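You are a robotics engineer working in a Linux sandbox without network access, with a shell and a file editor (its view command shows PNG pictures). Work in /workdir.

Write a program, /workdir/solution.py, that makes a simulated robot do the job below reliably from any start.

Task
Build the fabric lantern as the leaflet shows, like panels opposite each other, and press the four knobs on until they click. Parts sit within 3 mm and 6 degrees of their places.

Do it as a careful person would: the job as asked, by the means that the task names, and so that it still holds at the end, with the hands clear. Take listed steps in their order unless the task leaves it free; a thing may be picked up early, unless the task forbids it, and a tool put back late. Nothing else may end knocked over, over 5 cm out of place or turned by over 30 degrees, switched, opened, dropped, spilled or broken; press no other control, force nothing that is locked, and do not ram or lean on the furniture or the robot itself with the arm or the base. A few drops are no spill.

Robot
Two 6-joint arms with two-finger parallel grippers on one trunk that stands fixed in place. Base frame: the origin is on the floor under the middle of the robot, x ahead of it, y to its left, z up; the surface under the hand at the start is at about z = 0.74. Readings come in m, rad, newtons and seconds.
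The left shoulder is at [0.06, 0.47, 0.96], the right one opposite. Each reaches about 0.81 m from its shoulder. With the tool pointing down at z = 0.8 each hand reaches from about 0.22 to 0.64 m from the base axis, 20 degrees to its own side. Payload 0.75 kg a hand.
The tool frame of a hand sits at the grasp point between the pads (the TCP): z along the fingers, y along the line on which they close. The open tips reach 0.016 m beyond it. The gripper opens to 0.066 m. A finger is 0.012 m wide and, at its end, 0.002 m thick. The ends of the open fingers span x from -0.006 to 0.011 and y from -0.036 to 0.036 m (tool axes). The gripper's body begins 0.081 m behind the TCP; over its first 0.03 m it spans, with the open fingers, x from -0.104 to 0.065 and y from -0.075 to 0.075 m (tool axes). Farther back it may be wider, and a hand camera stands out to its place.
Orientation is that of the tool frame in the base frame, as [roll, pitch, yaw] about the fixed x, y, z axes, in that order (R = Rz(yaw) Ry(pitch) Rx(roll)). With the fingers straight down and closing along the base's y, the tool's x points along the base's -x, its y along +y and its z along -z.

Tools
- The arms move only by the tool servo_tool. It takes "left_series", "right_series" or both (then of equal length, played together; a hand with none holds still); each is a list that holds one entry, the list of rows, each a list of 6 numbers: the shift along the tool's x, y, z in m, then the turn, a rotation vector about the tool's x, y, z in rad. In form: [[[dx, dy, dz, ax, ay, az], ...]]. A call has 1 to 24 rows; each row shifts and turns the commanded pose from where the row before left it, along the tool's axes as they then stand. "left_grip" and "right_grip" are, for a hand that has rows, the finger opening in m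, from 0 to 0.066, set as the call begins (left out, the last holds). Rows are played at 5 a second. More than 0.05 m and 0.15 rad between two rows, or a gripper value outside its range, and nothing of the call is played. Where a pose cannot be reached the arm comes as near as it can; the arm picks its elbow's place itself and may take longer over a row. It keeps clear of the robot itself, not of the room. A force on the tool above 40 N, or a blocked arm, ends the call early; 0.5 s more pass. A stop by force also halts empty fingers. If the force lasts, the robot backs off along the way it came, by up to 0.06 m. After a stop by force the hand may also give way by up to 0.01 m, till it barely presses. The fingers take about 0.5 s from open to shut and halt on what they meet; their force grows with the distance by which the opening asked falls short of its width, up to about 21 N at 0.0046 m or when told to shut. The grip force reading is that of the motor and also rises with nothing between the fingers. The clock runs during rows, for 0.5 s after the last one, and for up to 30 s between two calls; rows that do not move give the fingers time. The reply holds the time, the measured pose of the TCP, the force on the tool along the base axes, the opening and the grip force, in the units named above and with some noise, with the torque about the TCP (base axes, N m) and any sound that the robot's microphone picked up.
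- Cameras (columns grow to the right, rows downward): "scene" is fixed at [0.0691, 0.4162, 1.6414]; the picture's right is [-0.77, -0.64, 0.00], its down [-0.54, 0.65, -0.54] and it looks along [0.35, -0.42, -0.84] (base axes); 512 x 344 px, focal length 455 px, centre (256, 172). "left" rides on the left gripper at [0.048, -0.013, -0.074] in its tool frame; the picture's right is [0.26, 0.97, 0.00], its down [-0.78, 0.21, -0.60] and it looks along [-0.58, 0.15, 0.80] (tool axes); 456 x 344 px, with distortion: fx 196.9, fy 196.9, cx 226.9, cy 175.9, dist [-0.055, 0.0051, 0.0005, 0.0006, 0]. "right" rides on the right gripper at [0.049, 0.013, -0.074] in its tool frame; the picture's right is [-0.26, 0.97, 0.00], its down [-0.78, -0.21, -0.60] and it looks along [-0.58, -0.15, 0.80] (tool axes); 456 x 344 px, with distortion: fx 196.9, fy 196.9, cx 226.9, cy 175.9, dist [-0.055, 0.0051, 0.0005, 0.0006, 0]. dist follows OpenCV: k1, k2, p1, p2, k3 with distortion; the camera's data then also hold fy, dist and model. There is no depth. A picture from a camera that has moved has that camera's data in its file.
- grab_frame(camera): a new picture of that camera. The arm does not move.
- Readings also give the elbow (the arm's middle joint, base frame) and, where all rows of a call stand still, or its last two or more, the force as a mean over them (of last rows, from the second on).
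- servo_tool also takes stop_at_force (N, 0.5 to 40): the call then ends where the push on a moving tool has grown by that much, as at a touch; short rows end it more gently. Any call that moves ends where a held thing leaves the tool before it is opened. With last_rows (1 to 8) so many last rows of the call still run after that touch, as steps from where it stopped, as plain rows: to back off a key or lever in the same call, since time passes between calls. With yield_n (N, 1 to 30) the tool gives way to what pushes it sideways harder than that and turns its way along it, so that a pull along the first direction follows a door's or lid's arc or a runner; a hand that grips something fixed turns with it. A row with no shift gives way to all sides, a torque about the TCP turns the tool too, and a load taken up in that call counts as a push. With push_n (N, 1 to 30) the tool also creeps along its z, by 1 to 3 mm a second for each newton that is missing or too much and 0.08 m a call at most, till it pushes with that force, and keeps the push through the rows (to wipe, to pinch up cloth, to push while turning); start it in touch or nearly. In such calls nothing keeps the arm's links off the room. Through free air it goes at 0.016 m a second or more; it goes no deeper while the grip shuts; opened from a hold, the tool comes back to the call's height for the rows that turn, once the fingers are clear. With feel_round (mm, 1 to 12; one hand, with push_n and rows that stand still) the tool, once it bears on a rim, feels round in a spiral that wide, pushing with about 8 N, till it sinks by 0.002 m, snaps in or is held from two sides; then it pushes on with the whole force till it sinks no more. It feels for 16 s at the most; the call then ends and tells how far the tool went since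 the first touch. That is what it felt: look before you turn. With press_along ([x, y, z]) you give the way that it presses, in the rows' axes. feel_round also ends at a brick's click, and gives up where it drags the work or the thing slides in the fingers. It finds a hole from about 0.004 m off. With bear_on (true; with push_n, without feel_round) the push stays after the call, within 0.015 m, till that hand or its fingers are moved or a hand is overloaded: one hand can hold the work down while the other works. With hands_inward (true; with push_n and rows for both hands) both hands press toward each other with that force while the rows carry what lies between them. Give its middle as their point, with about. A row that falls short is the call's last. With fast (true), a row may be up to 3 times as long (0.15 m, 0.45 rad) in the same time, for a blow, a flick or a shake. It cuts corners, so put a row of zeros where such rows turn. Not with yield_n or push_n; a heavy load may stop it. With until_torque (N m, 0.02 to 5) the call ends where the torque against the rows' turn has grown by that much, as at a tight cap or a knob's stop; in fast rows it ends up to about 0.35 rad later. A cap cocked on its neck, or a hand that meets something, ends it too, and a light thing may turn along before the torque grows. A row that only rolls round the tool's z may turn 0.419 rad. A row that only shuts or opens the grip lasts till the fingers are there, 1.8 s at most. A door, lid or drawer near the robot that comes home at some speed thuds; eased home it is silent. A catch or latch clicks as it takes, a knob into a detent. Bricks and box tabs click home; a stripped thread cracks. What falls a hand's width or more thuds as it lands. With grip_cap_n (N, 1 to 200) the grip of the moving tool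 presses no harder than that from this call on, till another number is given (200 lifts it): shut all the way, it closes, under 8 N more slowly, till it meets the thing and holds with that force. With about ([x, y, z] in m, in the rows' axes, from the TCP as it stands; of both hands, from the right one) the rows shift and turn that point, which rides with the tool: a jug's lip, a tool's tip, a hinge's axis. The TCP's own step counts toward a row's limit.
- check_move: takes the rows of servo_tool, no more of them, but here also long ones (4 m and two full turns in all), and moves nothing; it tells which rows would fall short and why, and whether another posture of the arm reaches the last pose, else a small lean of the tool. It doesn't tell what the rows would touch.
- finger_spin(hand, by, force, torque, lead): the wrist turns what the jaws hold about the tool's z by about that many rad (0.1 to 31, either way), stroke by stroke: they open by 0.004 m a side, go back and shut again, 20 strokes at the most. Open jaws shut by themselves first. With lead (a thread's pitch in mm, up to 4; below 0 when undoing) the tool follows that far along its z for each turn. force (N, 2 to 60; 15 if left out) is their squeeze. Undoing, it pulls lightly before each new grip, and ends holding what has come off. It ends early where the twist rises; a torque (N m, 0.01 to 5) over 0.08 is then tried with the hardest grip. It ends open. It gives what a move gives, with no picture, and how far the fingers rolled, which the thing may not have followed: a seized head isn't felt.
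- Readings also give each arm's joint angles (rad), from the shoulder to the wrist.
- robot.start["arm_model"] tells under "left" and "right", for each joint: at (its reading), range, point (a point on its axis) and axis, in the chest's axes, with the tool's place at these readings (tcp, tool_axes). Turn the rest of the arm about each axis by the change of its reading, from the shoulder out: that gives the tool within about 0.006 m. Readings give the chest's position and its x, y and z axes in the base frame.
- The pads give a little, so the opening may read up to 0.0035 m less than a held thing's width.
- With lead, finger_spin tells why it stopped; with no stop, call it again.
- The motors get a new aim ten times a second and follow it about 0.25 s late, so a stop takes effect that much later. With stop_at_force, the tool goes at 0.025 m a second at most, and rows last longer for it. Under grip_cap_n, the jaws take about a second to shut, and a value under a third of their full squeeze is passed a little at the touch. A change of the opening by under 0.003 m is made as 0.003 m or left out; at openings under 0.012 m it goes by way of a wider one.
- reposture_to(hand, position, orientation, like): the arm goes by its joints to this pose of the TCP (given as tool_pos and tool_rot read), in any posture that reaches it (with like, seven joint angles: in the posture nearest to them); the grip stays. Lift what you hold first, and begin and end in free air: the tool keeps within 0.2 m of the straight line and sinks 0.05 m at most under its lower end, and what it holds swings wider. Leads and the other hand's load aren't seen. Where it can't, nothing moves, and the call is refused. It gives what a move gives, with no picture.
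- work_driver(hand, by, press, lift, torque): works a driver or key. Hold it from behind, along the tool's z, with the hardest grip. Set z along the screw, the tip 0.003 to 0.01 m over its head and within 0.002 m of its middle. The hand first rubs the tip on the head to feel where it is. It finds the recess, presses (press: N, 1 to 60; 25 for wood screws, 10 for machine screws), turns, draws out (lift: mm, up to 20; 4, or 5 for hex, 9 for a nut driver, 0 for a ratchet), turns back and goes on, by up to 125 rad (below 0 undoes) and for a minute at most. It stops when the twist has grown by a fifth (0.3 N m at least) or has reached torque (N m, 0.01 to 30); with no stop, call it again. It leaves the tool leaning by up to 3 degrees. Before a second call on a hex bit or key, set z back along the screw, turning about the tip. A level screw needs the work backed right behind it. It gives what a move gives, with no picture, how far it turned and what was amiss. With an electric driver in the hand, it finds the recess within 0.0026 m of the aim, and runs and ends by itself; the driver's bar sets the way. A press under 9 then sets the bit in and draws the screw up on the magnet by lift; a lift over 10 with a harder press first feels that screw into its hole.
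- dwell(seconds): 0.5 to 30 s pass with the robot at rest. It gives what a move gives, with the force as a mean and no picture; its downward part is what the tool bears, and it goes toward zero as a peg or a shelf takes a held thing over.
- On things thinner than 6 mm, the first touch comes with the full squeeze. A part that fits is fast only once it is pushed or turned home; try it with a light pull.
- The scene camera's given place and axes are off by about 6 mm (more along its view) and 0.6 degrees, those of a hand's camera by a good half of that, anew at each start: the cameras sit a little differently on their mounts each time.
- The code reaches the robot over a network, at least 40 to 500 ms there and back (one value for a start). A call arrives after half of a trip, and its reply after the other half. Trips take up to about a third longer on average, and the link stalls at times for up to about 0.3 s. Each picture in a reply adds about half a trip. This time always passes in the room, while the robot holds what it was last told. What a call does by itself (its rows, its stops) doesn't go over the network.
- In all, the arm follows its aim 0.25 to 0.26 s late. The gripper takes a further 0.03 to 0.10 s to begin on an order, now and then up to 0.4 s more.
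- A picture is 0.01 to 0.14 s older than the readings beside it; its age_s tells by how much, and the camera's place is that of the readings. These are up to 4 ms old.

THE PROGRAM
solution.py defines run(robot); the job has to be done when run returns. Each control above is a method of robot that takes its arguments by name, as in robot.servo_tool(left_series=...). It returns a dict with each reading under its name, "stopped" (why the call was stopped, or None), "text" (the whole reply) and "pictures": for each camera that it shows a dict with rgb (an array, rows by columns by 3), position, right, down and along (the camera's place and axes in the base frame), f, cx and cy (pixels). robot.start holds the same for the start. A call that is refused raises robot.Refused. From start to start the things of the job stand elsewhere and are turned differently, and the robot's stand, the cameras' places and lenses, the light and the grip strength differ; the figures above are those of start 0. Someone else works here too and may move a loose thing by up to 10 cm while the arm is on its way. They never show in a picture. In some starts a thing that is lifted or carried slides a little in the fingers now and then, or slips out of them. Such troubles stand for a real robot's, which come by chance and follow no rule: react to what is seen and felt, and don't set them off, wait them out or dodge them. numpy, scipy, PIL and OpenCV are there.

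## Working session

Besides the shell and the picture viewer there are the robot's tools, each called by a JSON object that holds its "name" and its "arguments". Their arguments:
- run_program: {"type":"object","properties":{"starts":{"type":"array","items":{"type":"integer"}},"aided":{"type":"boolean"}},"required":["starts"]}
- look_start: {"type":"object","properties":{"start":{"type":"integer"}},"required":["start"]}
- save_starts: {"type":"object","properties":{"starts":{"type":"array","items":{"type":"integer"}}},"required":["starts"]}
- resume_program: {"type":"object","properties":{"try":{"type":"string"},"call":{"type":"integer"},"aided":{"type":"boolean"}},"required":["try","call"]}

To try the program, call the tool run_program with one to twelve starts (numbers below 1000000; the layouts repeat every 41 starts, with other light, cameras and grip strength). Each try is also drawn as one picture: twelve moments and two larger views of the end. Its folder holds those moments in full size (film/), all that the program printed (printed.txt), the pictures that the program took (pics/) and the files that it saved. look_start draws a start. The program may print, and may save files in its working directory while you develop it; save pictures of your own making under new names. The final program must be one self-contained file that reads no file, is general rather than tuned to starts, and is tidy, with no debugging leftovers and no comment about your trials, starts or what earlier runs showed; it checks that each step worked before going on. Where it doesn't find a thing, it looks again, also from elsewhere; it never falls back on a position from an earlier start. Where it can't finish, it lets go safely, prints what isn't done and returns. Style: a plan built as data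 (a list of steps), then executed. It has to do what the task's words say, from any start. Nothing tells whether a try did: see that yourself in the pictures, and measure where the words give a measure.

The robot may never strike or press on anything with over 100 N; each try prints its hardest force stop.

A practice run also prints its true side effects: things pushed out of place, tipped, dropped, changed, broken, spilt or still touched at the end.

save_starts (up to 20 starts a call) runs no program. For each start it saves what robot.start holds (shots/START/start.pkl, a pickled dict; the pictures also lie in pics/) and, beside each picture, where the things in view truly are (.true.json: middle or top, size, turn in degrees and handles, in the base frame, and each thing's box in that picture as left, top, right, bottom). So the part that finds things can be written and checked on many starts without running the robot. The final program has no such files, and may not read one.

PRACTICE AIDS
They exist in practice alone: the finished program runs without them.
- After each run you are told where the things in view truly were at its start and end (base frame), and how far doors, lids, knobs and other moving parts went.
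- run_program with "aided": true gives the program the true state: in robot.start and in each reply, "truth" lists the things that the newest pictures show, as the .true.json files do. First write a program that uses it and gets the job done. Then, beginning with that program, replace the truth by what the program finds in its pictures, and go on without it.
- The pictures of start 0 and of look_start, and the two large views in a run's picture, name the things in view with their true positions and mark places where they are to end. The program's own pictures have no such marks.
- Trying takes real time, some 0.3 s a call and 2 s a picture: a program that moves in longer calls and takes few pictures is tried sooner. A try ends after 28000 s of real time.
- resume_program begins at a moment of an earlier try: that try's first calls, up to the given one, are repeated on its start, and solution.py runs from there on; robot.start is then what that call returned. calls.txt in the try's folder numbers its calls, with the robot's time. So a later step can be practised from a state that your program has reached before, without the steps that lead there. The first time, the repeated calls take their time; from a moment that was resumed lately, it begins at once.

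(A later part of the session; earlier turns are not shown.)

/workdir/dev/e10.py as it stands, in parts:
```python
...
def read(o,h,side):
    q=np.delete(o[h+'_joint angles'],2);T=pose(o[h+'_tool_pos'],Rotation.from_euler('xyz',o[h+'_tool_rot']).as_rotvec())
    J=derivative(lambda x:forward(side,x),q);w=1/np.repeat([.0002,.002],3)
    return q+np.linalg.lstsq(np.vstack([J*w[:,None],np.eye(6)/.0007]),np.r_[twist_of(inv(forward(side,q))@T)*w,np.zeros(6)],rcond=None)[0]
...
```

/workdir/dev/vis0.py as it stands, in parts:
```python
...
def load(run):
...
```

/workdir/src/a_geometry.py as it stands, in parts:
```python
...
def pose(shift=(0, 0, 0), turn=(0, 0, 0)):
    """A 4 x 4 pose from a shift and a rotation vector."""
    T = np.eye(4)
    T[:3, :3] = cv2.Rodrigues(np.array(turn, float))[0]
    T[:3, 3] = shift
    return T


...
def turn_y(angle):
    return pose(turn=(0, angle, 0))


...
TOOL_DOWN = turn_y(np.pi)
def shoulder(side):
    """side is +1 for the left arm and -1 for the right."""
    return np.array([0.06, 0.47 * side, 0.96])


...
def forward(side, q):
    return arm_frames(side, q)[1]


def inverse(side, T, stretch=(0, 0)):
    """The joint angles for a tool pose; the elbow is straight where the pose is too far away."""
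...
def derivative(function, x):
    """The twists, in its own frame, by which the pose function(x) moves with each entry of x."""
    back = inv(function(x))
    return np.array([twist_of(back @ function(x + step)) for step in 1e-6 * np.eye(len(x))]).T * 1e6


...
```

```bash
cd /workdir && cat src/i_builder.py
```

```text
# ------------------------------------------------------------------------------------------------ skills

SITES = [(0.07, -0.07), (0.065, -0.05), (0.09, -0.07), (0.065, -0.03), (0.11, -0.06)]
KNOB_TRAVEL = 4.5
LOOSE_KINDS = (CUP, CANDLE, KNOB, TOP)


class Seat:
    """The place of a part on the base: in mm from the base's middle, after so many quarter turns."""

    def __init__(self, kind, place, turns=0):
        self.kind, self.local = kind, turn_z(turns * QUARTER) @ pose(np.array(place) * MM)


class Builder:
    def __init__(self, robot):
        self.world = World()
        self.arms = [Arm(robot, self.world, name) for name in ("left", "right")]
        self.keep_clear, self.whim = [], 0.0
        for arm in self.arms:
            arm.see(robot.start["pictures"][arm.name])
        for arm in self.arms:
            arm.take_command()

    @property
    def base(self):
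        return self.find(BASE)[0]

    # Looking

    def view(self, points, worth, distances):
        free = [arm for arm in self.arms if not arm.held]
        arm, q = plan_view(self.world, free, points, worth, distances)
        if arm:
            arm.travel(q)
            arm.look()

    def scan(self):
        """Takes the picture that shows most of the table not seen lately."""
        if self.world.unseen.mean() < 0.04:
            self.world.unseen += 0.3
        unseen = self.world.unseen
        self.view(CELLS, lambda eye: unseen if eye is None else unseen * sharpness(eye, CELLS), (0.25, 0.42))

    def examine(self, *things):
        """Takes a close picture of the things; of posts and panels, of the sides that are still in doubt."""
        faces = []
        for thing in things:
            if thing.kind in (POST, *PANELS):
                sides = [k for k in range(4) if thing.identified or thing.clues[k % 2] <= thing.clues[k % 2 + 2]]
                faces += [thing.pose @ turn_z(side * QUARTER) @ pose((0.01, 0, height))
                          for side in (sides if thing.kind is POST else (1, 3)) for height in (0.04, 0.08, 0.12)]
            else:
                faces += [pose(point + [0, 0, MM]) @ turn_y(-QUARTER)
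                          for point in apply(thing.pose, RANDOM.choice(thing.kind.points, 8))]
        points, normals = np.array(faces)[:, :3, 3], np.array(faces)[:, :3, 0]

        def worth(eye):
            if eye is None:
                return np.ones(len(points))
            return np.clip(0.2 * ((eye - points) * normals).sum(1) / norm(eye - points, axis=1) ** 2, 0, 1) ** 2
        self.view(points, worth, (0.14, 0.3))

    def find(self, kind, count=1):
        """The things of a kind that are not built in, looked for until there are so many."""
        for attempt in range(30):
            things = [thing for thing in self.world.all(kind) if not thing.seat]
            doubtful = [thing for thing in things if thing.sightings < 2 or thing.misses >= 1 or not thing.identified]
            if len(things) - len(doubtful) >= count and (not doubtful or attempt > 8):
                return [thing for thing in things if thing not in doubtful]
            if doubtful and len(things) >= count:
                self.examine(*doubtful)
            else:
                self.scan()
        raise Trouble(f"no {kind.name} was found")

    def survey(self):
        for _ in range(12):
            if self.world.unseen.mean() > 0.14:
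                self.scan()
        for kind, count in {**KIT, POST: 4, RED_PANEL: 2, CREAM_PANEL: 2}.items():
            self.find(kind, count)

    # Handling

    def approach(self, carry, handling):
        """Brings the open fingers around the thing, looking at it on the way."""
        _, thing, arm, grasp, goal = carry
        planned = thing.pose
        arm.other.make_way_for([body for T in stations(planned @ grasp, LIFT) for body in arm.bodies(arm.solve(T))])
        arm.grip((handling.opening or 30) * MM)
        arm.travel(arm.solve(planned @ grasp @ up(-STANDOFF)))
        thing.loosen(*thing.play(0.5, 0.005))
        arm.look()
        if thing not in self.world.things or thing.misses >= 1 or norm((thing.pose - planned)[:3, 3]) > 0.012:
            raise Trouble(f"the {thing.kind.name} is not where it was")
        if norm((inv(thing.pose @ grasp) @ arm.hand.pose)[:2, 3]) > 3 * MM:
            arm.aim(thing.pose @ grasp @ up(-STANDOFF))
            arm.look()
        if not handling.opening:
            arm.grip(0)
        arm.settle(thing.pose @ grasp, GRIP_POINT, (thing.pose @ grasp)[:3, 2], 1.3 * MM)

    def seize(self, carry):
        _, thing, arm, _, _ = carry
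        handling = HANDLING[thing.kind]
        self.approach(carry, handling)
        arm.grip(0)
        if abs(arm.opening / MM + 1 - handling.width) > 2.5:
            self.let_go(arm, handling)
            thing.loosen(*thing.play(5, 0.05))
            thing.misses = 1
            raise Trouble(f"the fingers missed the {thing.kind.name}")
        self.take_hold(carry)

    @staticmethod
    def take_hold(carry):
        """From now on the thing rides on the hand, centred between the fingers and flat against them."""
        _, thing, arm, grasp, _ = carry
        off = twist_of(inv(grasp @ GRIP_POINT) @ inv(thing.pose) @ arm.hand.pose @ GRIP_POINT) * [1, 0, 1, 0.5, 1, 0.5]
        thing.attach(arm.hand, [0.8 * MM, 0.4 * MM, 0.8 * MM, 0.015, 0.02, 0.02],
                     GRIP_POINT @ inv(grasp @ GRIP_POINT @ nudge(off)), arm.hand.pose @ GRIP_POINT)
        arm.held, arm.held_opening, thing.seat = thing, arm.opening, None

    def pick(self, carry):
        self.seize(carry)
        carry.arm.aim(up(LIFT) @ carry.arm.hand.pose, carry.thing.local, touching=True)

    @staticmethod
    def let_go(arm, handling):
        arm.held = None
        arm.grip(handling.opening * MM)
        arm.aim(arm.hand.pose @ up(-STANDOFF))

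    @staticmethod
    def steer(thing, T, touching=False):
        thing.holder.aim(T @ inv(thing.local), thing.local, touching)

    def leave_on_table(self, thing, goal):
        arm = thing.holder
        place = pose((thing.pose - goal)[:3, 3] * [1, 1, 0]) @ goal
        thing.attach(None, spread(0.1, 0.1, 0.001, 0), place)
        thing.loosen(*thing.play(3, 0.04))
        self.let_go(arm, HANDLING[thing.kind])
        arm.look()

    def look_at_load(self, arm, slide, watcher=None):
        """Looks at a held thing, which may have slid in the fingers by about so many mm."""
        arm.held.loosen(*arm.held.play(slide, 0.012 * slide))
        for viewer in filter(None, (watcher, arm)):
            viewer.look()
        for viewer in (watcher, arm) if watcher else ():
            self.world.track(viewer, viewer.picture, arm.held)

    def berths(self, thing):
        """The free holes or slots in which a post or a panel can stand."""
        rack = POST_RACK if thing.kind is POST else PANEL_RACK
        places = [(host, T) for host in self.world.all(rack) for _, T in RIDERS[rack]]
        places += [(self.base, seat.local) for seat in POST_SEATS if thing.kind is POST]
        taken = [other.pose for other in self.world.all(POST, *PANELS) if other is not thing]
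        return [Goal(0, T @ turn_z(k * QUARTER), host) for host, T in places for k in range(0, 4, thing.kind.folds)
                if all(norm((host.pose @ T - other)[:2, 3]) > 0.02 for other in taken)]

    def free_spots(self, thing):
        """Places on the bare table from which the thing is easy to take: the best few and some others."""
        room = Room(self.world, self.world.bodies(thing) + self.keep_clear, -np.inf)
        tall = Room(self.world, [t.body for t in self.world.all(POST, *PANELS) if t is not thing], -np.inf)
        bare = cv2.erode(np.uint8(self.world.is_table).reshape(GRID.shape[:2]), np.ones((3, 1)), borderValue=0)
        spots = []
        for cell in GRID[bare > 0]:
            body = Body(thing.kind, on_table(*cell[:2], heading(thing.pose)))
            spare = room.clearance(body, 0.05)
            left, right = (norm((cell - shoulder(side))[:2]) for side in (1, -1))
            if spare > 0.02 and min(left, right) < 0.58 and cell[0] > 0.24:
                spots.append(Goal(40 * (0.05 - spare) + 30 * (0.1 - tall.clearance(body, 0.1)) + 4 * norm(cell - thing.middle)
                                  + 10 * max(min(left, right) - 0.5, 0) + 2 * (right > 0.58), body.pose))
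        spots.sort(key=lambda spot: spot.cost)
        return [Goal(cost, T) for cost, spot, _ in spots[:6] + spots[6::len(spots) // 12 + 1] for T in turnings(thing.kind, spot)]

    def resting_places(self, thing):
        return self.free_spots(thing) if thing.kind in LOOSE_KINDS else self.berths(thing)

    def set_aside(self, thing, seat=None):
        """Moves a thing out of the way or, given its seat, to where it can be grasped for that seat."""
        goals = self.resting_places(thing)
        while carry := plan_carry(self.world, thing, goals, LIFT, whim=self.whim):
            if seat is None or self.plan_fit(thing, seat, carry.goal.pose):
                self.pick(carry)
                return self.set_down(thing, carry.goal)
            goals = [goal for goal in goals if not any(np.allclose(goal.pose, T) for T in turnings(thing.kind, carry.goal.pose))]
        raise Trouble(f"there is no way to move the {thing.kind.name}")

    def set_down(self, thing, goal):
        if goal.host:
            return self.place(thing, goal.host, goal.local)
        self.carry_over(thing.holder, goal.pose, LIFT)
        self.look_at_load(thing.holder, 2)
        self.steer(thing, up(5 * MM) @ goal.pose)
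        self.steer(thing, up(-2 * MM) @ goal.pose, touching=True)
        self.leave_on_table(thing, goal.pose)

    def put_back(self, thing):
        """Returns a held thing to a rack or to the table."""
        if thing.kind is BASE:
            return self.leave_on_table(thing, on_table(0, 0, heading(thing.pose)))
        others = Room(self.world, self.world.bodies(thing))
        rise = next(h for h in itertools.count(0.01, 0.01) if others.clearance(Body(thing.kind, up(h) @ thing.pose), 1) > 0.015)
        self.steer(thing, up(rise) @ thing.pose, touching=True)
        self.set_down(thing, min(self.resting_places(thing), key=lambda goal: goal.cost + self.hardship(thing, goal.pose)))

    def hardship(self, thing, goal):
        """The strain of bringing a held thing to the goal as it lies in the hand."""
        q = thing.holder.solve(goal @ inv(thing.local))
        if strain(q) == np.inf:
            return np.inf
        spare = thing.holder.spare(Room(self.world, self.world.bodies(thing)), q, 0, HANDLING[thing.kind].opening * MM)
        return strain(q) if min(spare) > -3 * MM else np.inf

    def carry_over(self, arm, goal, hover):
        T = goal @ inv(arm.held.local)
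        arm.other.make_way_for([body for S in stations(T, hover) for body in arm.bodies(arm.solve(S))])
        arm.travel(arm.solve(up(hover) @ T))

    # The steps

    def bring_base(self):
        """Slides the base to where both arms reach all of it, with its x axis pointing away from the left arm."""
        for _ in range(12):
            self.survey()
            places = np.add(SITES, (max(self.world.table_edge, 0.22), 0))
            sites = [on_table(x, y, np.arctan2(y - shoulder(1)[1], x - shoulder(1)[0])) for x, y in places]
            base = self.base
            for site, turns in itertools.product(sites, range(4)):
                off = twist_of(inv(site) @ base.pose @ turn_z(turns * QUARTER))
                if norm(off[:2]) < 0.012 and abs(off[5]) < 0.12:
                    base.rename_sides(turn_z(turns * QUARTER))
                    self.keep_clear = [Body(WORK_SPACE, base.pose)]
                    return
            racks = [rack.body for rack in self.world.all(*RIDERS)]
            goals = [Goal(3 * rank + abs(heading(inv(base.pose) @ T)), T) for rank, site in enumerate(sites)
                     for T in turnings(BASE, site) if abs(heading(inv(base.pose) @ T)) < 1.6]
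            goals += [Goal(cost + 15, pose(RANDOM.normal(0, 0.03, 3) * [1, 1, 0]) @ between(base.pose, T, RANDOM.uniform(0.3, 0.8)))
                      for cost, T, _ in 6 * goals[:2]]
            goals = [goal for goal in goals if not any(self.blocks(rack, base, goal.pose) for rack in racks)]
            carry = plan_carry(self.world, base, goals, 0, slid=True, whim=self.whim)
            if carry is None:
                raise Trouble("there is no way to slide the base")
            goal = carry.goal.pose
            lane = [between(base.pose, goal, share) for share in np.linspace(0, 1, 6)]
            self.keep_clear = [Body(WORK_SPACE, sites[0]), *(Body(BASE, T) for T in lane)]
            if in_way := [thing for thing in self.world.all(*LOOSE_KINDS) if self.blocks(thing.body, base, goal)]:
                self.set_aside(max(in_way, key=lambda thing: thing.middle[2] + self.whim * RANDOM.random()))
                continue
            carry.arm.other.make_way_for([body for T in lane for body in carry.arm.bodies(carry.arm.solve(T @ carry.grasp))])
            self.seize(carry)
            for thing in self.world.all(*LOOSE_KINDS):
                if any(gap(thing.body, Body(BASE, T), 0.11) < 0.11 for T in lane):
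                    thing.misses = 1
            self.survey()
            if not any(self.blocks(thing.body, base, goal, 5 * MM) for thing in self.world.all(*LOOSE_KINDS)):
                self.steer(base, up(-2.5 * MM) @ goal, touching=True)
            self.put_back(base)
        raise Trouble("the base did not come to its place")

    @staticmethod
    def blocks(body, base, goal, margin=0.014):
        gaps = [gap(body, Body(BASE, between(base.pose, goal, share)), 0.02) for share in np.linspace(0, 1, 14)]
        return min(gaps) < min(margin, gaps[0] - 2 * MM)

    def clear_work_space(self):
        for thing in self.world.all(KNOB, TOP):
            if gap(thing.body, self.base.body, 0.1) < (0.055 if thing.kind is KNOB else 0.015):
                self.set_aside(thing)

    def part_in(self, seat):
        return next((thing for thing in self.world.things if thing.seat is seat), None)

    def plan_fit(self, thing, seat, start=None):
        goals = [Goal(0, T, self.base) for T in turnings(seat.kind, seat.local)]
        return plan_carry(self.world, thing, goals, HANDLING[seat.kind].hover * MM, whim=self.whim, start=start)

    def choose(self, seat):
        """The part for a seat and its carry. A post is chosen so that the others fit the remaining corners."""
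        things, seats = self.find(seat.kind), [seat]
        things = [thing for thing in things if thing.parent is self.base] or things
        if seat.kind is POST:
            seats += [other for other in POST_SEATS if other is not seat and not self.part_in(other)][:len(things) - 1]
        carries = [[self.plan_fit(thing, each) for thing in things] for each in seats]
        chosen = linear_sum_assignment([[carry.cost if carry else 1000 for carry in row] for row in carries])[1][0]
        return things[chosen], carries[0][chosen]

    def fit(self, seat):
        """Brings a part to its seat and makes sure that it sits there."""
        for _ in range(3):
            thing, carry = self.choose(seat)
            if carry:
                break
            self.set_aside(thing, seat)
        else:
            raise Trouble(f"there is no way to bring the {seat.kind.name} to its seat")
        _, local, base = carry.goal
        self.pick(carry)
        self.place(thing, base, local)
        thing.attach(base, spread(0.3, 0.15 + (seat.kind is KNOB), 0.003, 0.025 * (seat.kind is POST) + 0.004), local)
        thing.seat = seat

    def press(self, seat):
        """Presses a knob home with the shut fingertips, ever harder until it clicks."""
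        knob, base = self.part_in(seat), self.base
        carry = plan_carry(self.world, knob, [Goal(0, knob.pose)], LIFT, whim=self.whim, handling=PRESSING)
        if carry is None:
            raise Trouble("there is no way to press the knob")
        arm, clicks = carry.arm, carry.arm.clicks
        self.approach(carry._replace(grasp=up(4 * MM) @ carry.grasp), PRESSING)
        on_knob = knob.pose @ carry.grasp
        arm.aim(up(-MM) @ on_knob, touching=True)
        for force in range(10, 27, 4):
            arm.push(up((arm.hand.pose - on_knob)[2, 3]) @ on_knob, force)
            if arm.clicks > clicks:
                break
        arm.aim(up(LIFT) @ on_knob, touching=True)
        arm.grip(HANDLING[KNOB].opening * MM)
        knob.attach(base, spread(0.4, 3, 0.003, 0), up(-KNOB_TRAVEL * MM) @ seat.local)
        if arm.clicks == clicks:
            self.examine(knob)
            if knob.seen < self.world.looks or (seat.local - knob.local)[2, 3] < 0.7 * KNOB_TRAVEL * MM:
                raise Trouble("the knob did not click")

    def place(self, thing, host, local):
        """Sets the held thing into the host at the pose local, lets go and checks that it stays there."""
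        arm, handling = thing.holder, HANDLING[thing.kind]
        if host.kind is PANEL_RACK:
            handling = handling._replace(entry=18, hover=32)
        self.carry_over(arm, host.pose @ local, handling.hover * MM)
        watcher = self.insert(thing, host, local, handling)
        thing.attach(host, spread(1, 1.5, 0.015, 0.02 * (thing.kind.folds > 0)), local)
        self.let_go(arm, handling)
        host.loosen(*host.play(0.5, 0.005))
        looks = self.world.looks
        for viewer in filter(None, (watcher, arm)):
            viewer.look()
        for _ in range(3):
            off = twist_of(inv(local) @ thing.local)
            if thing.seen > looks and norm(off[:3]) < 2.5 * MM and norm(off[3:5]) < 0.08:
                return
            self.examine(thing)
        raise Trouble(f"the {thing.kind.name} does not sit in its place")

    def post_watcher(self, arm, goal, handling, elsewhere):
        """Brings the other hand's camera to where it sees the held thing enter from the side."""
        thing, entry = arm.held, up((handling.entry + 3) * MM) @ goal
        foot = thing.kind.points[thing.kind.points[:, 2] < thing.kind.points[:, 2].min() + 0.012]
        points = apply(entry, RANDOM.choice(foot, 40))
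        bodies = [body for T in stations(goal @ inv(thing.local), handling.hover * MM)[:3] for body in arm.bodies(arm.solve(T))]

        def worth(eye):
            if eye is None:
                return np.ones(len(points))
            novelty = min(0.3 + 10 * norm(eye - arm.other.camera.pose[:3, 3]), 1) if elsewhere else 1
            return novelty * np.minimum(norm(unit(eye - points)[:, :2], axis=1), 0.9) / norm(eye - points, axis=1).clip(0.14)
        watcher, q = plan_view(self.world, [arm.other], points, worth, (0.15, 0.42), [*bodies, Body(thing.kind, entry)])
        if watcher and q is not watcher.q:
            watcher.travel(q)
        return watcher

    def insert(self, thing, host, local, handling):
        """Lowers the held thing into the host, in light tries until it enters. Returns the arm that watched.

        A touch from below pushes the hand outward, so the aim is a little toward the shoulder.
        """
        arm, misses = thing.holder, []

        def hand_at(height, spot=(0, 0)):
            return host.pose @ local @ pose(np.append(spot, height) * MM) @ inv(thing.local)

        def off():
            return (inv(host.pose @ local) @ thing.pose)[:3, 3] / MM

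        def look(slide):
            host.loosen(*host.play(0.2 + 0.2 * slide, 0.002))
            self.look_at_load(arm, slide, watcher)

        def sinks(depth):
            """A blocked hand still reads as sinking by a third of the way, since the arm bends."""
            arm.aim(hand_at(handling.entry - depth, spot), thing.local, touching=True)
            return off()[2] < handling.entry - 0.58 * depth

        for attempt in range(24):
            if attempt % 6 == 0:
                watcher = self.post_watcher(arm, host.pose @ local, handling, attempt > 0)
                look(2)
            if self.hardship(thing, host.pose @ local) == np.inf:
                raise Trouble(f"the {thing.kind.name} has slid too far in the fingers")
            inward = unit(apply(inv(host.pose @ local), shoulder(arm.side))[:2])
            spot = next_spot(0.6 * inward, misses)
            arm.settle(hand_at(handling.hover - 10, spot), thing.local, DOWN, 0.6 * MM)
            look(0.1)
            if norm(off()[:2] - spot) < 1:
                spot = off()[:2]
                misses.append(spot)
                if sinks(4) and sinks(9):
                    break
                arm.aim(hand_at(handling.hover - 4), thing.local, touching=True)
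                look(1.5)
        else:
            raise Trouble(f"the {thing.kind.name} did not enter")
        if thing.kind is not KNOB:
            arm.aim(hand_at(-1.5, spot), thing.local, touching=True)
            for force in (4, 8):
                if off()[2] > 0.5:
                    arm.push(hand_at(off()[2], spot), force)
        return watcher

    def recover(self):
        """Frees the hands after a step has failed."""
        for arm in self.arms:
            if arm.held:
                self.put_back(arm.held)

    def withdraw(self):
        for arm in self.arms:
            arm.park()
```

```bash
cd /workdir && cat > dev/q1.py <<'E'
exec(open('/workdir/src/a_geometry.py').read())
import pickle
np.set_printoptions(suppress=True,precision=1,linewidth=200)
D=pickle.load(open('runs/024_start3/d.pkl','rb'));sd=-1
T=pose(shoulder(sd)*[1,1,0],(0,0,-.1))@pose((.6,0,.97))@turn_y(-.3)@TOOL_DOWN
q0=inverse(sd,T);print((q0*1e3),Rotation.from_matrix(T[:3,:3]).as_euler('xyz')*1e3,T[:3,3]*1e3)
for how,mode,c,q,o in D:
    if how=='servo' and mode!='still':
        C=forward(sd,q0+c/1e3)
        print(mode,c[1:5],q,C[:3,3]*1e3,Rotation.from_matrix(C[:3,:3]).as_euler('xyz')*1e3)
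E
python dev/q1.py
```

```text
[-100.   712.7  815.3   -0.  1313.6    0. ] [3141.6  300.  3041.6] [ 657.  -529.9  970. ]
j4 [0. 0. 0. 0.] [-3.  15.  -2.2 -2.9  7.7 -1.8] [ 657.  -529.9  970. ] [3141.6  300.  3041.6]
j4 [0. 0. 0. 1.] [-2.8 14.6 -0.8 -2.9  7.2 -1.8] [ 656.8 -529.9  969.9] [3141.6  299.  3041.6]
j4 [0. 0. 0. 2.] [-2.9 14.3  6.5 -3.   5.7 -0.1] [ 656.6 -529.9  969.9] [3141.6  298.  3041.6]
j4 [0. 0. 0. 3.] [-2.8 14.6  6.7 -3.   5.7 -0. ] [ 656.4 -529.8  969.8] [3141.6  297.  3041.6]
j4 [0. 0. 0. 4.] [-2.7 14.7  6.8 -3.   5.7 -0. ] [ 656.2 -529.8  969.8] [3141.6  296.  3041.6]
j4 [0. 0. 0. 5.] [-2.4 15.4  6.5 -2.9  5.1 -0. ] [ 656.1 -529.8  969.7] [3141.6  295.  3041.6]
j4 [0. 0. 0. 6.] [-1.9 15.5  6.7 -3.3  5.2  0.1] [ 655.9 -529.8  969.6] [3141.6  294.  3041.6]
j4 [0. 0. 0. 7.] [-1.7 15.2  7.1 -2.1 12.8  0. ] [ 655.7 -529.8  969.6] [3141.6  293.  3041.6]
j4 [0. 0. 0. 8.] [-1.5 15.2  7.1 -2.1 12.8  0.1] [ 655.5 -529.7  969.5] [3141.6  292.  3041.6]
j4 [0. 0. 0. 9.] [-1.5 15.4  6.9 -2.1 12.6  0.1] [ 655.3 -529.7  969.5] [3141.6  291.  3041.6]
j4 [ 0.  0.  0. 10.] [-1.4 15.5  7.  -2.  12.6  0.1] [ 655.1 -529.7  969.4] [3141.6  290.  3041.6]
j4 [ 0.  0.  0. 11.] [-1.4 16.  11.9 -2.   7.2  0.1] [ 654.9 -529.7  969.4] [3141.6  289.  3041.6]
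j4 [ 0.  0.  0. 12.] [-1.4 15.5 13.2 -2.   6.7  0.1] [ 654.7 -529.7  969.3] [3141.6  288.  3041.6]
j4 [ 0.  0.  0. 13.] [-1.2 15.7 13.4 -2.   6.8  0.1] [ 654.5 -529.7  969.2] [3141.6  287.  3041.6]
j4 [ 0.  0.  0. 14.] [-1.2 16.  12.  -0.1 19.3  0. ] [ 654.3 -529.6  969.2] [3141.6  286.  3041.6]
j4 [ 0.  0.  0. 15.] [-1.2 16.6 11.3 -0.1 19.3  0. ] [ 654.1 -529.6  969.1] [3141.6  285.  3041.6]
j4 [ 0.  0.  0. 16.] [-1.2 16.7 11.2 -0.1 19.2  0. ] [ 654.  -529.6  969.1] [3141.6  284.  3041.6]
j4 [ 0.  0.  0. 17.] [-1.1 16.6 11.2 -0.1 19.2  0.1] [ 653.8 -529.6  969. ] [3141.6  283.  3041.6]
j4 [ 0.  0.  0. 18.] [-1.1 16.7 11.1 -0.  18.   0.1] [ 653.6 -529.6  969. ] [3141.6  282.  3041.6]
j4 [ 0.  0.  0. 19.] [-1.1 16.8 11.1 -0.  18.   0.1] [ 653.4 -529.5  968.9] [3141.6  281.  3041.6]
j4 [ 0.  0.  0. 20.] [-1.1 16.8 11.3  0.  18.1  0.2] [ 653.2 -529.5  968.9] [3141.6  280.  3041.6]
j4 [ 0.  0.  0. 21.] [-1.1 16.9 11.3  0.  18.1  0.2] [ 653.  -529.5  968.8] [3141.6  279.  3041.6]
j4 [ 0.  0.  0. 22.] [-1.1 17.1 11.4  0.  18.1  0.2] [ 652.8 -529.5  968.7] [3141.6  278.  3041.6]
j4 [ 0.  0.  0. 23.] [-1.4 19.8  1.5 -2.1 35.4  0.1] [ 652.6 -529.5  968.7] [3141.6  277.  3041.6]
j4 [ 0.  0.  0. 24.] [-1.3 19.7  1.7 -2.  33.8  0.1] [ 652.4 -529.4  968.6] [3141.6  276.  3041.6]
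j4 [ 0.  0.  0. 25.] [-0.9 19.9  1.5 -1.9 30.3  0.1] [ 652.2 -529.4  968.6] [3141.6  275.  3041.6]
j4 [ 0.  0.  0. 26.] [-0.9 20.1  1.6 -1.9 30.3  0.1] [ 652.  -529.4  968.5] [3141.6  274.  3041.6]
j4 [ 0.  0.  0. 27.] [-0.9 20.1  4.5 -1.9 28.2  0. ] [ 651.9 -529.4  968.5] [3141.6  273.  3041.6]
j4 [ 0.  0.  0. 28.] [-1.1 19.9  8.2 -2.  25.1 -0. ] [ 651.7 -529.4  968.4] [3141.6  272.  3041.6]
j4 [ 0.  0.  0. 29.] [-1.1 19.9  8.4 -2.  25.2 -0. ] [ 651.5 -529.3  968.4] [3141.6  271.  3041.6]
j4 [ 0.  0.  0. 30.] [-1.  19.4  9.9 -1.9 25.   0. ] [ 651.3 -529.3  968.3] [3141.6  270.  3041.6]
j4 [ 0.  0.  0. 31.] [-0.9 19.9  4.7  0.2 42.5  0.1] [ 651.1 -529.3  968.3] [3141.6  269.  3041.6]
j4 [ 0.  0.  0. 32.] [-0.9 19.9  4.5  0.2 42.4  0.1] [ 650.9 -529.3  968.2] [3141.6  268.  3041.6]
j4 [ 0.  0.  0. 33.] [-0.9 19.7  4.7  0.2 40.6  0.2] [ 650.7 -529.3  968.2] [3141.6  267.  3041.6]
j4 [ 0.  0.  0. 34.] [-0.9 19.8  4.6  0.2 40.5  0.2] [ 650.5 -529.2  968.1] [3141.6  266.  3041.6]
j4 [ 0.  0.  0. 35.] [-1.4 19.8  4.6  1.9 40.5  0.1] [ 650.3 -529.2  968.1] [3141.6  265.  3041.6]
j4 [ 0.  0.  0. 36.] [-1.4 20.1  4.   1.9 40.7  0.1] [ 650.1 -529.2  968. ] [3141.6  264.  3041.6]
j4 [ 0.  0.  0. 37.] [-1.4 20.1  4.   1.9 40.7  0.1] [ 649.9 -529.2  967.9] [3141.6  263.  3041.6]
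j4 [ 0.  0.  0. 38.] [-1.1 20.1  4.5  1.9 37.4  0.1] [ 649.7 -529.2  967.9] [3141.6  262.  3041.6]
j4 [ 0.  0.  0. 39.] [-1.  20.3  3.6 -2.9 51.2  0.1] [ 649.6 -529.2  967.8] [3141.6  261.  3041.6]
z [0. 0. 0. 0.] [-1.  11.1  1.6 -5.   5.3  0.2] [ 657.  -529.9  970. ] [3141.6  300.  3041.6]
z [-0.1  1.5 -0.  -1.4] [-0.9 11.4  1.8 -5.   5.4  0.2] [ 657.  -529.9  969.6] [3141.6  300.  3041.6]
z [-0.2  3.  -0.  -2.8] [-0.9 11.7  6.9 -4.9  0.4  0.2] [ 657.  -529.9  969.2] [3141.6  300.  3041.6]
z [-0.3  4.5 -0.  -4.2] [-0.9 12.   7.2 -5.   0.5  0.2] [ 657.  -529.9  968.8] [3141.6  300.  3041.6]
z [-0.4  6.  -0.  -5.6] [-0.6 11.8 10.8 -4.9 -2.8  0.2] [ 657.  -529.9  968.4] [3141.6  300.  3041.6]
z [-0.4  7.5 -0.  -7. ] [-0.6 11.8 11.7 -4.9 -3.   0.2] [ 657.  -529.9  968. ] [3141.6  300.  3041.6]
z [-0.5  8.9 -0.  -8.4] [-0.9 13.9 11.7 -5.  -2.9  0.2] [ 657.  -529.9  967.6] [3141.6  300.  3041.6]
z [-0.6 10.4 -0.  -9.8] [-0.8 14.8 13.8 -4.9 -6.2  0.2] [ 657.  -529.9  967.2] [3141.6  300.  3041.6]
z [ -0.7  11.9  -0.  -11.2] [-0.8 14.5 15.4 -4.7 -6.6  0.2] [ 657.  -529.9  966.8] [3141.6  300.  3041.6]
z [ -0.7  13.3  -0.  -12.6] [-0.4 14.9 18.4 -4.6 -7.8  0.3] [ 657.  -529.9  966.4] [3141.6  300.  3041.6]
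z [ -0.8  14.8  -0.  -14. ] [-0.4 14.4 20.3 -4.6 -9.6  0.3] [ 657.  -529.9  966. ] [3141.6  300.  3041.6]
z [ -0.9  16.2  -0.  -15.4] [-0.4 14.6 20.4 -4.6 -9.7  0.3] [ 657.  -529.9  965.6] [3141.6  300.  3041.6]
z [ -0.9  17.7  -0.  -16.7] [-0.2 14.9 20.3 -4.6 -9.8  0.3] [ 657.  -529.9  965.2] [3141.6  300.  3041.6]
z [ -1.   19.1  -0.  -18.1] [ -0.2  15.   20.2  -4.5 -10.1   0.3] [ 657.  -529.9  964.8] [3141.6  300.  3041.6]
z [ -1.   20.5  -0.  -19.5] [ -0.   14.9  28.9  -5.1 -17.2   0.3] [ 657.  -529.9  964.4] [3141.6  300.  3041.6]
z [ -1.1  22.   -0.  -20.9] [ -0.4  15.1  29.   -3.4 -17.3   0.2] [ 657.  -529.9  964. ] [3141.6  300.  3041.6]
z [ -1.1  23.4  -0.  -22.2] [ -0.4  15.3  29.5  -3.4 -18.8   0.2] [ 657.  -529.9  963.6] [3141.6  300.  3041.6]
z [ -1.2  24.8  -0.  -23.6] [ -0.6  15.4  30.   -3.5 -18.4   0.2] [ 657.  -529.9  963.2] [3141.6  300.  3041.6]
z [ -1.2  26.2  -0.  -25. ] [ -0.2  15.4  29.9  -3.3 -21.5   0.3] [ 657.  -529.9  962.8] [3141.6  300.  3041.6]
z [ -1.2  27.6  -0.  -26.3] [ -0.2  15.2  30.6  -3.3 -21.6   0.2] [ 657.  -529.9  962.4] [3141.6  300.  3041.6]
z [ -1.3  29.   -0.  -27.7] [ -0.2  15.4  30.7  -3.3 -21.7   0.2] [ 657.  -529.9  962. ] [3141.6  300.  3041.6]
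z [ -1.3  30.4  -0.  -29.1] [ -0.   15.5  30.8  -3.3 -21.7   0.3] [ 657.  -529.9  961.6] [3141.6  300.  3041.6]
z [ -1.3  31.8  -0.  -30.4] [ -0.   16.5  30.5  -3.4 -25.4   2. ] [ 657.  -529.9  961.2] [3141.6  300.  3041.6]
z [ -1.4  33.1  -0.  -31.8] [ -0.   16.8  34.3  -3.4 -27.8   2. ] [ 657.  -529.9  960.8] [3141.6  300.  3041.6]
z [ -1.4  34.5  -0.  -33.1] [ -0.   16.4  35.7  -3.4 -29.2   2.1] [ 657.  -529.9  960.4] [3141.6  300.  3041.6]
z [ -1.4  35.9  -0.  -34.5] [ -0.   16.7  35.9  -3.4 -29.2   2.1] [ 657.  -529.9  960. ] [3141.6  300.  3041.6]
z [ -1.4  37.2  -0.  -35.8] [ -0.1  16.5  36.2  -3.4 -28.8   2. ] [ 657.  -529.9  959.6] [3141.6  300.  3041.6]
z [ -1.4  38.6  -0.  -37.2] [  0.   16.7  43.2  -3.4 -34.9   2.1] [ 657.  -529.9  959.2] [3141.6  300.  3041.6]
z [ -1.4  40.   -0.  -38.5] [  0.1  16.9  43.4  -3.3 -34.8   2.1] [ 657.  -529.9  958.8] [3141.6  300.  3041.6]
z [ -1.5  41.3  -0.  -39.8] [  0.1  16.9  43.6  -3.3 -34.7   2.1] [ 657.  -529.9  958.4] [3141.6  300.  3041.6]
z [ -1.5  42.6  -0.  -41.2] [  0.2  17.1  43.6  -3.3 -35.6   2.1] [ 657.  -529.9  958. ] [3141.6  300.  3041.6]
z [ -1.5  44.   -0.  -42.5] [  0.2  17.3  43.6  -3.3 -35.8   2.1] [ 657.  -529.9  957.6] [3141.6  300.  3041.6]
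z [ -1.5  45.3  -0.  -43.9] [  0.2  17.1  44.3  -3.3 -36.    2.1] [ 657.  -529.9  957.2] [3141.6  300.  3041.6]
z [ -1.5  46.6  -0.  -45.2] [  0.2  17.3  44.4  -3.3 -36.1   2.1] [ 657.  -529.9  956.8] [3141.6  300.  3041.6]
z [ -1.4  48.   -0.  -46.5] [  0.2  17.5  44.7  -3.3 -37.8   2.1] [ 657.  -529.9  956.4] [3141.6  300.  3041.6]
z [ -1.4  49.3  -0.  -47.8] [  0.   17.8  45.   -3.4 -41.6   2. ] [ 657.  -529.9  956. ] [3141.6  300.  3041.6]
z [ -1.4  50.6  -0.  -49.2] [  0.3  17.4  50.   -3.3 -42.8   2. ] [ 657.  -529.9  955.6] [3141.6  300.  3041.6]
z [ -1.4  51.9  -0.  -50.5] [  0.3  17.5  50.2  -3.3 -42.8   2. ] [ 657.  -529.9  955.2] [3141.6  300.  3041.6]
z [ -1.4  53.2  -0.  -51.8] [  0.3  17.7  50.3  -3.3 -42.8   2. ] [ 657.  -529.9  954.8] [3141.6  300.  3041.6]
z [ -1.4  54.5  -0.  -53.1] [  0.3  17.9  50.3  -3.3 -42.9   2. ] [ 657.  -529.9  954.4] [3141.6  300.  3041.6]
j3 [0. 0. 0. 0.] [ 0.6 11.1  4.3 -2.   2.1  2.1] [ 657.  -529.9  970. ] [3141.6  300.  3041.6]
j3 [0. 0. 1. 0.] [ 0.6 11.4  4.5 -2.   2.   2.1] [ 657.  -529.7  970. ] [3140.5  300.  3041.3]
j3 [0. 0. 2. 0.] [ 0.6 11.6  4.6 -2.   2.1  2.1] [ 657.  -529.5  970. ] [3139.5  300.  3041.1]
j3 [0. 0. 3. 0.] [ 0.  11.2  6.6  1.6  0.3  1.9] [ 657.1 -529.3  970. ] [3138.5  300.  3040.8]
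j3 [0. 0. 4. 0.] [ 0.  11.5  6.9  1.6  0.5  1.9] [ 657.1 -529.1  970. ] [3137.4  300.  3040.5]
j3 [0. 0. 5. 0.] [ 0.  11.9  7.1  1.6  0.4  1.9] [ 657.1 -528.9  970. ] [3136.4  300.  3040.3]
j3 [0. 0. 6. 0.] [ 0.  11.7  8.5  1.6 -0.1  1.9] [ 657.1 -528.7  970. ] [3135.3  300.  3040. ]
j3 [0. 0. 7. 0.] [ 0.3 12.   9.   1.7 -1.6  1.9] [ 657.1 -528.6  970. ] [3134.3  300.  3039.7]
j3 [0. 0. 8. 0.] [ 0.3 12.3  9.3  1.7 -1.4  1.9] [ 657.2 -528.4  970. ] [3133.2  300.  3039.5]
j3 [0. 0. 9. 0.] [ 0.5 11.9 10.7  2.8 -1.9  2. ] [ 657.2 -528.2  970. ] [3132.2  300.  3039.2]
j3 [ 0.  0. 10.  0.] [ 0.6 12.5 10.4  2.9 -1.6  2. ] [ 657.2 -528.   970. ] [3131.1  300.  3038.9]
j3 [ 0.  0. 11.  0.] [ 0.7 12.6 10.5  2.9 -1.5  2. ] [ 657.2 -527.8  970. ] [3130.1  300.  3038.7]
j3 [ 0.  0. 12.  0.] [ 0.7 12.8 10.4  2.9  0.3  2. ] [ 657.2 -527.6  970. ] [3129.   300.  3038.4]
j3 [ 0.  0. 13.  0.] [ 0.3 13.2 10.4 15.7  5.1  2.1] [ 657.3 -527.4  970. ] [3128.   300.  3038.1]
j3 [ 0.  0. 14.  0.] [ 0.3 13.3 10.3 15.7  5.   2.1] [ 657.3 -527.2  970. ] [3127.   300.  3037.9]
j3 [ 0.  0. 15.  0.] [ 0.2 13.9  9.  15.6  5.4  2.1] [ 657.3 -527.   970. ] [3125.9  300.  3037.6]
j3 [ 0.  0. 16.  0.] [ 0.2 14.5  8.2 15.7  9.3  2.1] [ 657.3 -526.8  970. ] [3124.9  300.  3037.3]
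j3 [ 0.  0. 17.  0.] [ 0.2 15.4  4.7 15.6 11.4  2.1] [ 657.3 -526.6  970. ] [3123.8  300.  3037.1]
j3 [ 0.  0. 18.  0.] [ 0.2 16.7  4.1 15.6 11.1  2.1] [ 657.3 -526.4  970. ] [3122.8  300.  3036.8]
j3 [ 0.  0. 19.  0.] [ 0.2 17.   3.3 15.6 11.1  2.1] [ 657.4 -526.2  970. ] [3121.7  300.  3036.5]
j3 [ 0.  0. 20.  0.] [ 0.2 17.1  3.1 15.6 10.9  2.1] [ 657.4 -526.1  970. ] [3120.7  299.9 3036.3]
j3 [ 0.  0. 21.  0.] [ 0.2 17.2  3.1 15.6 10.7  2.1] [ 657.4 -525.9  970. ] [3119.6  299.9 3036. ]
j3 [ 0.  0. 22.  0.] [ 0.4 17.1  3.5 15.7  9.3  2.1] [ 657.4 -525.7  970. ] [3118.6  299.9 3035.7]
j3 [ 0.  0. 23.  0.] [ 0.4 17.4  3.2 24.   7.3  2.1] [ 657.4 -525.5  970.1] [3117.5  299.9 3035.5]
j3 [ 0.  0. 24.  0.] [ 0.5 17.6  3.1 24.   7.2  2.1] [ 657.5 -525.3  970.1] [3116.5  299.9 3035.2]
j3 [ 0.  0. 25.  0.] [ 0.5 18.3  1.9 24.   7.6  2.1] [ 657.5 -525.1  970.1] [3115.4  299.9 3034.9]
j3 [ 0.  0. 26.  0.] [ 0.6 18.1  3.2 24.   3.9  2. ] [ 657.5 -524.9  970.1] [3114.4  299.9 3034.7]
j3 [ 0.  0. 27.  0.] [ 0.6 18.2  3.3 24.   4.   2. ] [ 657.5 -524.7  970.1] [3113.4  299.9 3034.4]
j3 [ 0.  0. 28.  0.] [ 0.7 18.4  3.4 24.   3.9  2. ] [ 657.5 -524.5  970.1] [3112.3  299.9 3034.1]
j3 [ 0.  0. 29.  0.] [ 0.4 18.4  3.7 23.9  5.3  2.1] [ 657.6 -524.3  970.1] [3111.3  299.9 3033.9]
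j3 [ 0.  0. 30.  0.] [ 0.4 18.4  3.7 23.9  5.3  2.1] [ 657.6 -524.1  970.1] [3110.2  299.9 3033.6]
j3 [ 0.  0. 31.  0.] [ 0.4 18.5  3.7 23.9  5.3  2.1] [ 657.6 -523.9  970.1] [3109.2  299.9 3033.3]
j3 [ 0.  0. 32.  0.] [ 0.5 18.5  3.7 24.   5.3  2.1] [ 657.6 -523.7  970.1] [3108.1  299.9 3033.1]
j3 [ 0.  0. 33.  0.] [ 0.6 18.6  4.3 32.8  0.9  1.9] [ 657.6 -523.6  970.1] [3107.1  299.9 3032.8]
j3 [ 0.  0. 34.  0.] [ 0.6 18.5 10.6 32.9 -4.9  2.1] [ 657.7 -523.4  970.1] [3106.   299.8 3032.5]
j3 [ 0.  0. 35.  0.] [ 0.6 18.5 10.7 32.9 -4.8  2.1] [ 657.7 -523.2  970.1] [3105.   299.8 3032.3]
j3 [ 0.  0. 36.  0.] [ 0.7 18.7 10.8 32.9 -4.8  2.1] [ 657.7 -523.   970.1] [3103.9  299.8 3032. ]
j3 [ 0.  0. 37.  0.] [ 0.7 18.5 11.1 32.9 -1.3  1.9] [ 657.7 -522.8  970.1] [3102.9  299.8 3031.7]
j3 [ 0.  0. 38.  0.] [ 0.7 18.4 11.1 32.9 -1.3  1.9] [ 657.7 -522.6  970.1] [3101.9  299.8 3031.5]
j3 [ 0.  0. 39.  0.] [ 0.7 18.4 11.1 33.  -1.3  2.1] [ 657.7 -522.4  970.1] [3100.8  299.8 3031.2]
```

```bash
cd /workdir && cat > dev/q1.py <<'E'
exec(open('/workdir/src/a_geometry.py').read())
import pickle
np.set_printoptions(suppress=True,precision=1,linewidth=250)
D=pickle.load(open('runs/024_start3/d.pkl','rb'));sd=-1
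for mode in('j4','j3','z'):
  for j in ((2,4,3) if mode!='z' else (2,4)):
    for how in('servo','rep'):
        print(mode,j,how[:3],' '.join('%3.0f'%d[3][j] for d in D if d[0]==how and d[1]==mode))
print(D[5][4]['text']);print(D[-5][4]['text'])
E
python dev/q1.py
```

```text
j4 2 ser  -2  -1   7   7   7   7   7   7   7   7   7  12  13  13  12  11  11  11  11  11  11  11  11   2   2   1   2   4   8   8  10   5   5   5   5   5   4   4   5   4
j4 2 rep   2   2   9   9  11  11  11  10  20  20  20  20  19  19  10  10   9   9   9   9   8   8   9   9  11   9   9  10  10  13  16  16  16  16  16  16  16  16  16  16
j4 4 ser   8   7   6   6   6   5   5  13  13  13  13   7   7   7  19  19  19  19  18  18  18  18  18  35  34  30  30  28  25  25  25  42  42  41  40  40  41  41  37  51
j4 4 rep   0   0  -0  -1  -2  -2  -2  -2  -5   4   2   4   5   5  22  22  22  22  22  22  19  19  19  19  23  26  26  26  26  23  22  22  28  28  28  28  28  30  30  30
j4 3 ser  -3  -3  -3  -3  -3  -3  -3  -2  -2  -2  -2  -2  -2  -2  -0  -0  -0  -0  -0  -0   0   0   0  -2  -2  -2  -2  -2  -2  -2  -2   0   0   0   0   2   2   2   2  -3
j4 3 rep  -5  -5  -5  -2  -2  -2  -2  -2  -2   2   2  -5  -5  -5  -2  -2  -2  -2  -2  -2  -2  -2  -2  -2   0   0   2   2   2   2   2   2  -3  -2  -2  -2  -2  -2  -2  -2
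j3 2 ser   4   4   5   7   7   7   9   9   9  11  10  11  10  10  10   9   8   5   4   3   3   3   4   3   3   2   3   3   3   4   4   4   4   4  11  11  11  11  11  11
j3 2 rep   4   4   4   5   5   5   5   5   5   6   7   7   7   8   9   9  12  12  13  14  14  14   9   9   9   8   8   8   9   9   9   9  10  10   9   9  10  10  12  13
j3 4 ser   2   2   2   0   1   0  -0  -2  -1  -2  -2  -1   0   5   5   5   9  11  11  11  11  11   9   7   7   8   4   4   4   5   5   5   5   1  -5  -5  -5  -1  -1  -1
j3 4 rep   0   0   0   0   0   1   0   0   1   0   0   0  -1  -1  -2  -2  -5  -5  -5   1   1   1   8   6   6   4   4   4   0   0   1   1   0   2   2  -3  -3  -3  -5  -5
j3 3 ser  -2  -2  -2   2   2   2   2   2   2   3   3   3   3  16  16  16  16  16  16  16  16  16  16  24  24  24  24  24  24  24  24  24  24  33  33  33  33  33  33  33
j3 3 rep  -2  -2  -2  -2  -0  -0  -0  -0  -0  -0   2   2  12  12  12  12  12  12  12  16  16  16  16  16  16  24  24  24  24  24  24  24  24  24  24  33  35  35  35  35
z 2 ser   2   2   7   7  11  12  12  14  15  18  20  20  20  20  29  29  30  30  30  31  31  31  31  34  36  36  36  43  43  44  44  44  44  44  45  45  50  50  50  50
z 2 rep   4   5   9   9   9   9  10  14  17  18  18  17  17  18  20  22  28  28  29  30  30  30  30  36  37  37  37  38  40  43  43  44  44  44  54  54  54  54  55  56
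z 4 ser   5   5   0   0  -3  -3  -3  -6  -7  -8 -10 -10 -10 -10 -17 -17 -19 -18 -22 -22 -22 -22 -25 -28 -29 -29 -29 -35 -35 -35 -36 -36 -36 -36 -38 -42 -43 -43 -43 -43
z 4 rep   2   2  -1  -1  -1  -2  -2  -6  -8  -8  -8  -8  -9  -9 -14 -15 -18 -19 -19 -21 -20 -24 -24 -28 -28 -28 -28 -33 -34 -36 -36 -36 -36 -38 -44 -44 -45 -46 -46 -46
t: 9.3
left_tool_pos: [0.3455, 0.2365, 1.0847]
left_tool_rot: [3.128, -0.016, 3.138]
left_wrist_force: [0.4, 0.1, -0.4]
left_torque: [-0.02, -0.05, 0.04]
left_opening: 0.0659
left_grasp_force: 0.1
left_joint angles: [0.686, 0.049, 0.0, 1.429, 0.0, 1.684, 0.682]
left_elbow: [0.1169, 0.4228, 1.2569]
right_tool_pos: [0.6548, -0.5316, 0.9581]
right_tool_rot: [-3.138, 0.274, 3.04]
right_wrist_force: [0.6, -1.0, 2.3]
right_torque: [-0.05, 0.0, 0.11]
right_opening: 0.0659
right_grasp_force: 0.0
right_joint angles: [-0.103, 0.728, 0.0, 0.822, -0.003, 1.319, 0.0]
right_elbow: [0.3031, -0.495, 1.1442]
right joints allow a turn about the tool's z of: [2.967, -2.967]
chest position: [-0.0, 0.0001, 0.9599]
chest axes: [[1.0, 0.0, 0.0], [0.0, 1.0, 0.0], [0.0, 0.0, 1.0]]
t: 252.7
left_tool_pos: [0.3455, 0.2366, 1.0848]
left_tool_rot: [3.13, -0.017, 3.138]
left_wrist_force: [0.3, -0.5, -0.4]
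left_torque: [0.02, -0.02, 0.01]
left_opening: 0.0659
left_grasp_force: 0.0
left_joint angles: [0.684, 0.049, 0.0, 1.429, 0.002, 1.686, 0.681]
left_elbow: [0.1181, 0.4229, 1.2571]
right_tool_pos: [0.6567, -0.5229, 0.9576]
right_tool_rot: [3.105, 0.278, 3.03]
right_wrist_force: [5.9, -0.1, 3.0]
right_torque: [-0.03, 0.14, -0.01]
right_opening: 0.0659
right_grasp_force: 0.1
right_joint angles: [-0.099, 0.728, 0.0, 0.824, 0.033, 1.311, 0.002]
right_elbow: [0.303, -0.4941, 1.144]
chest position: [-0.0, 0.0001, 0.9599]
chest axes: [[1.0, 0.0, 0.0], [0.0, 1.0, 0.0], [0.0, 0.0, 1.0]]
```

```bash
cd /workdir && cat > dev/q1.py <<'E'
exec(open('/workdir/src/a_geometry.py').read())
import pickle
np.set_printoptions(suppress=True,precision=1,linewidth=250)
D=pickle.load(open('runs/024_start3/d.pkl','rb'));sd=-1
def tau(o):
    q=np.delete(o['right_joint angles'],2);T=forward(sd,q);J=derivative(lambda x:forward(sd,x),q);R=T[:3,:3]
    return J.T@np.r_[R.T@o['right_wrist_force'],R.T@o['right_torque']]
for mode in('j3','j4'):
  for how in('servo',):
    S=[d for d in D if d[0]==how and d[1]==mode]
    for j in range(6):
        print(mode,j,'q  ',' '.join('%3.0f'%d[3][j] for d in S))
        print(mode,j,'tau',' '.join('%3.0f'%(tau(d[4])[j]*(10 if j<3 else 100)) for d in S))
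E
python dev/q1.py
```

```text
j3 0 q     1   1   1   0   0   0   0   0   0   0   1   1   1   0   0   0   0   0   0   0   0   0   0   0   0   0   1   1   1   0   0   0   0   1   1   1   1   1   1   1
j3 0 tau  -1   2  -1   6   2   3  -1  -2  -1  -2   1  -1  -2  -5   1  -3   9  -0  -1   6   0  -3   1   3   5   3  -1  -4  -0   2  -1   0  -4  -2   5  -3  -2  -2   3  -5
j3 1 q    11  11  12  11  11  12  12  12  12  12  13  13  13  13  13  14  15  15  17  17  17  17  17  17  18  18  18  18  18  18  18  19  19  19  18  19  19  18  18  18
j3 1 tau -10  -9 -10 -21 -12 -14 -19 -19 -13  -7  -6  -6   4  11  13   6  16  22  17  17   5  -2   5   6   2   6 -17 -18 -11  -0   5   6  -2 -18 -16 -11 -11   6   7  -3
j3 2 q     4   4   5   7   7   7   9   9   9  11  10  11  10  10  10   9   8   5   4   3   3   3   4   3   3   2   3   3   3   4   4   4   4   4  11  11  11  11  11  11
j3 2 tau   1   3   1 -21 -14 -14 -21 -22 -17   1   1   3   8  33  31  25  41  45  41  39  17  13  16  15  11  13 -23 -21 -17   6   9   9   5 -19 -25 -20 -20  14  16  -4
j3 3 q    -2  -2  -2   2   2   2   2   2   2   3   3   3   3  16  16  16  16  16  16  16  16  16  16  24  24  24  24  24  24  24  24  24  24  33  33  33  33  33  33  33
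j3 3 tau   0  12  -0  13   3   6  -9 -12 -13 -17  -2 -14 -13 -24  -3 -13  26  -9 -14  16   0 -18   2   3   9   5  -7 -16  -1   2  -8  -5 -18  -7  12 -13  -8 -11   7 -19
j3 4 q     2   2   2   0   1   0  -0  -2  -1  -2  -2  -1   0   5   5   5   9  11  11  11  11  11   9   7   7   8   4   4   4   5   5   5   5   1  -5  -5  -5  -1  -1  -1
j3 4 tau  58  72  60 -101 -79 -63 -108 -120 -106  47  40  57  58 275 249 219 337 342 336 312 156 150 144 133 109 109 -143 -122 -113  62  60  60  57 -102 -165 -142 -150 108 123 -25
j3 5 q     2   2   2   2   2   2   2   2   2   2   2   2   2   2   2   2   2   2   2   2   2   2   2   2   2   2   2   2   2   2   2   2   2   2   2   2   2   2   2   2
j3 5 tau  -1   4  -2   1   0   0  -3  -4  -2  -7  -3  -8  -4   3   1   4   2   0  -5   2  -2  -8  -2  -5   1  -0  -1  -3  -0  -4   1  -3  -6   1  -5  -4  -3  -0   3  -1
j4 0 q    -3  -3  -3  -3  -3  -2  -2  -2  -2  -2  -1  -1  -1  -1  -1  -1  -1  -1  -1  -1  -1  -1  -1  -1  -1  -1  -1  -1  -1  -1  -1  -1  -1  -1  -1  -1  -1  -1  -1  -1
j4 0 tau   2  -2   2   0  -2  -4   0   1  -6  -2  -3  -0  -3  -2  -1  -3   3   3   5  -5   1  -5  -1  -5   3   1  -9   2  -2  -0   2  -3  -3   4  -0   2   4   4   4  -5
j4 1 q    15  15  14  15  15  15  15  15  15  15  16  16  16  16  16  17  17  17  17  17  17  17  17  20  20  20  20  20  20  20  19  20  20  20  20  20  20  20  20  20
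j4 1 tau  -4  -3 -23 -15  -6 -14  -8   5   2  -8  -1 -21 -14 -15  13  10   8   6 -10 -16  -9  -8  -9  10   5 -18 -14 -20 -20 -21 -16  22  26   4  -1   3   2   2 -13  14
j4 2 q    -2  -1   7   7   7   7   7   7   7   7   7  12  13  13  12  11  11  11  11  11  11  11  11   2   2   1   2   4   8   8  10   5   5   5   5   5   4   4   5   4
j4 2 tau   5   5 -26 -20  -5  -9  -5  18  15  -2   1 -28 -24 -23  25  23  20  18 -16 -20 -14  -9 -10  26  21 -22 -19 -28 -31 -28 -24  39  41   7   3   5   5   3 -25  37
j4 3 q    -3  -3  -3  -3  -3  -3  -3  -2  -2  -2  -2  -2  -2  -2  -0  -0  -0  -0  -0  -0   0   0   0  -2  -2  -2  -2  -2  -2  -2  -2   0   0   0   0   2   2   2   2  -3
j4 3 tau  -2 -11  -2  -9 -11 -23  -8  -9 -25 -16 -18 -12 -19 -15 -13 -16   4   2  10 -22  -3 -22 -10 -20   3  -5 -40  -2 -12 -12  -0 -18 -15  10  -3   4  11   8   9 -17
j4 4 q     8   7   6   6   6   5   5  13  13  13  13   7   7   7  19  19  19  19  18  18  18  18  18  35  34  30  30  28  25  25  25  42  42  41  40  40  41  41  37  51
j4 4 tau  71  69 -145 -122 -23 -26 -14 163 150  23  20 -175 -174 -154 194 186 167 155 -110 -112 -88 -44 -49 217 201 -132 -123 -187 -205 -173 -160 288 284  61  49  43  47  26 -186 304
j4 5 q    -2  -2  -0  -0  -0  -0   0   0   0   0   0   0   0   0   0   0   0   0   0   0   0   0   0   0   0   0   0   0  -0  -0   0   0   0   0   0   0   0   0   0   0
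j4 5 tau -10  -5  -7  -7  -9 -12 -11 -10  -8  -8 -10 -10  -7  -9  -4  -5  -2  -6  -1  -2   0  -4  -4  -4  -1  -7  -6  -3  -2  -4  -3   1  -1   0  -2   0  -3  -2  -4  -5
```

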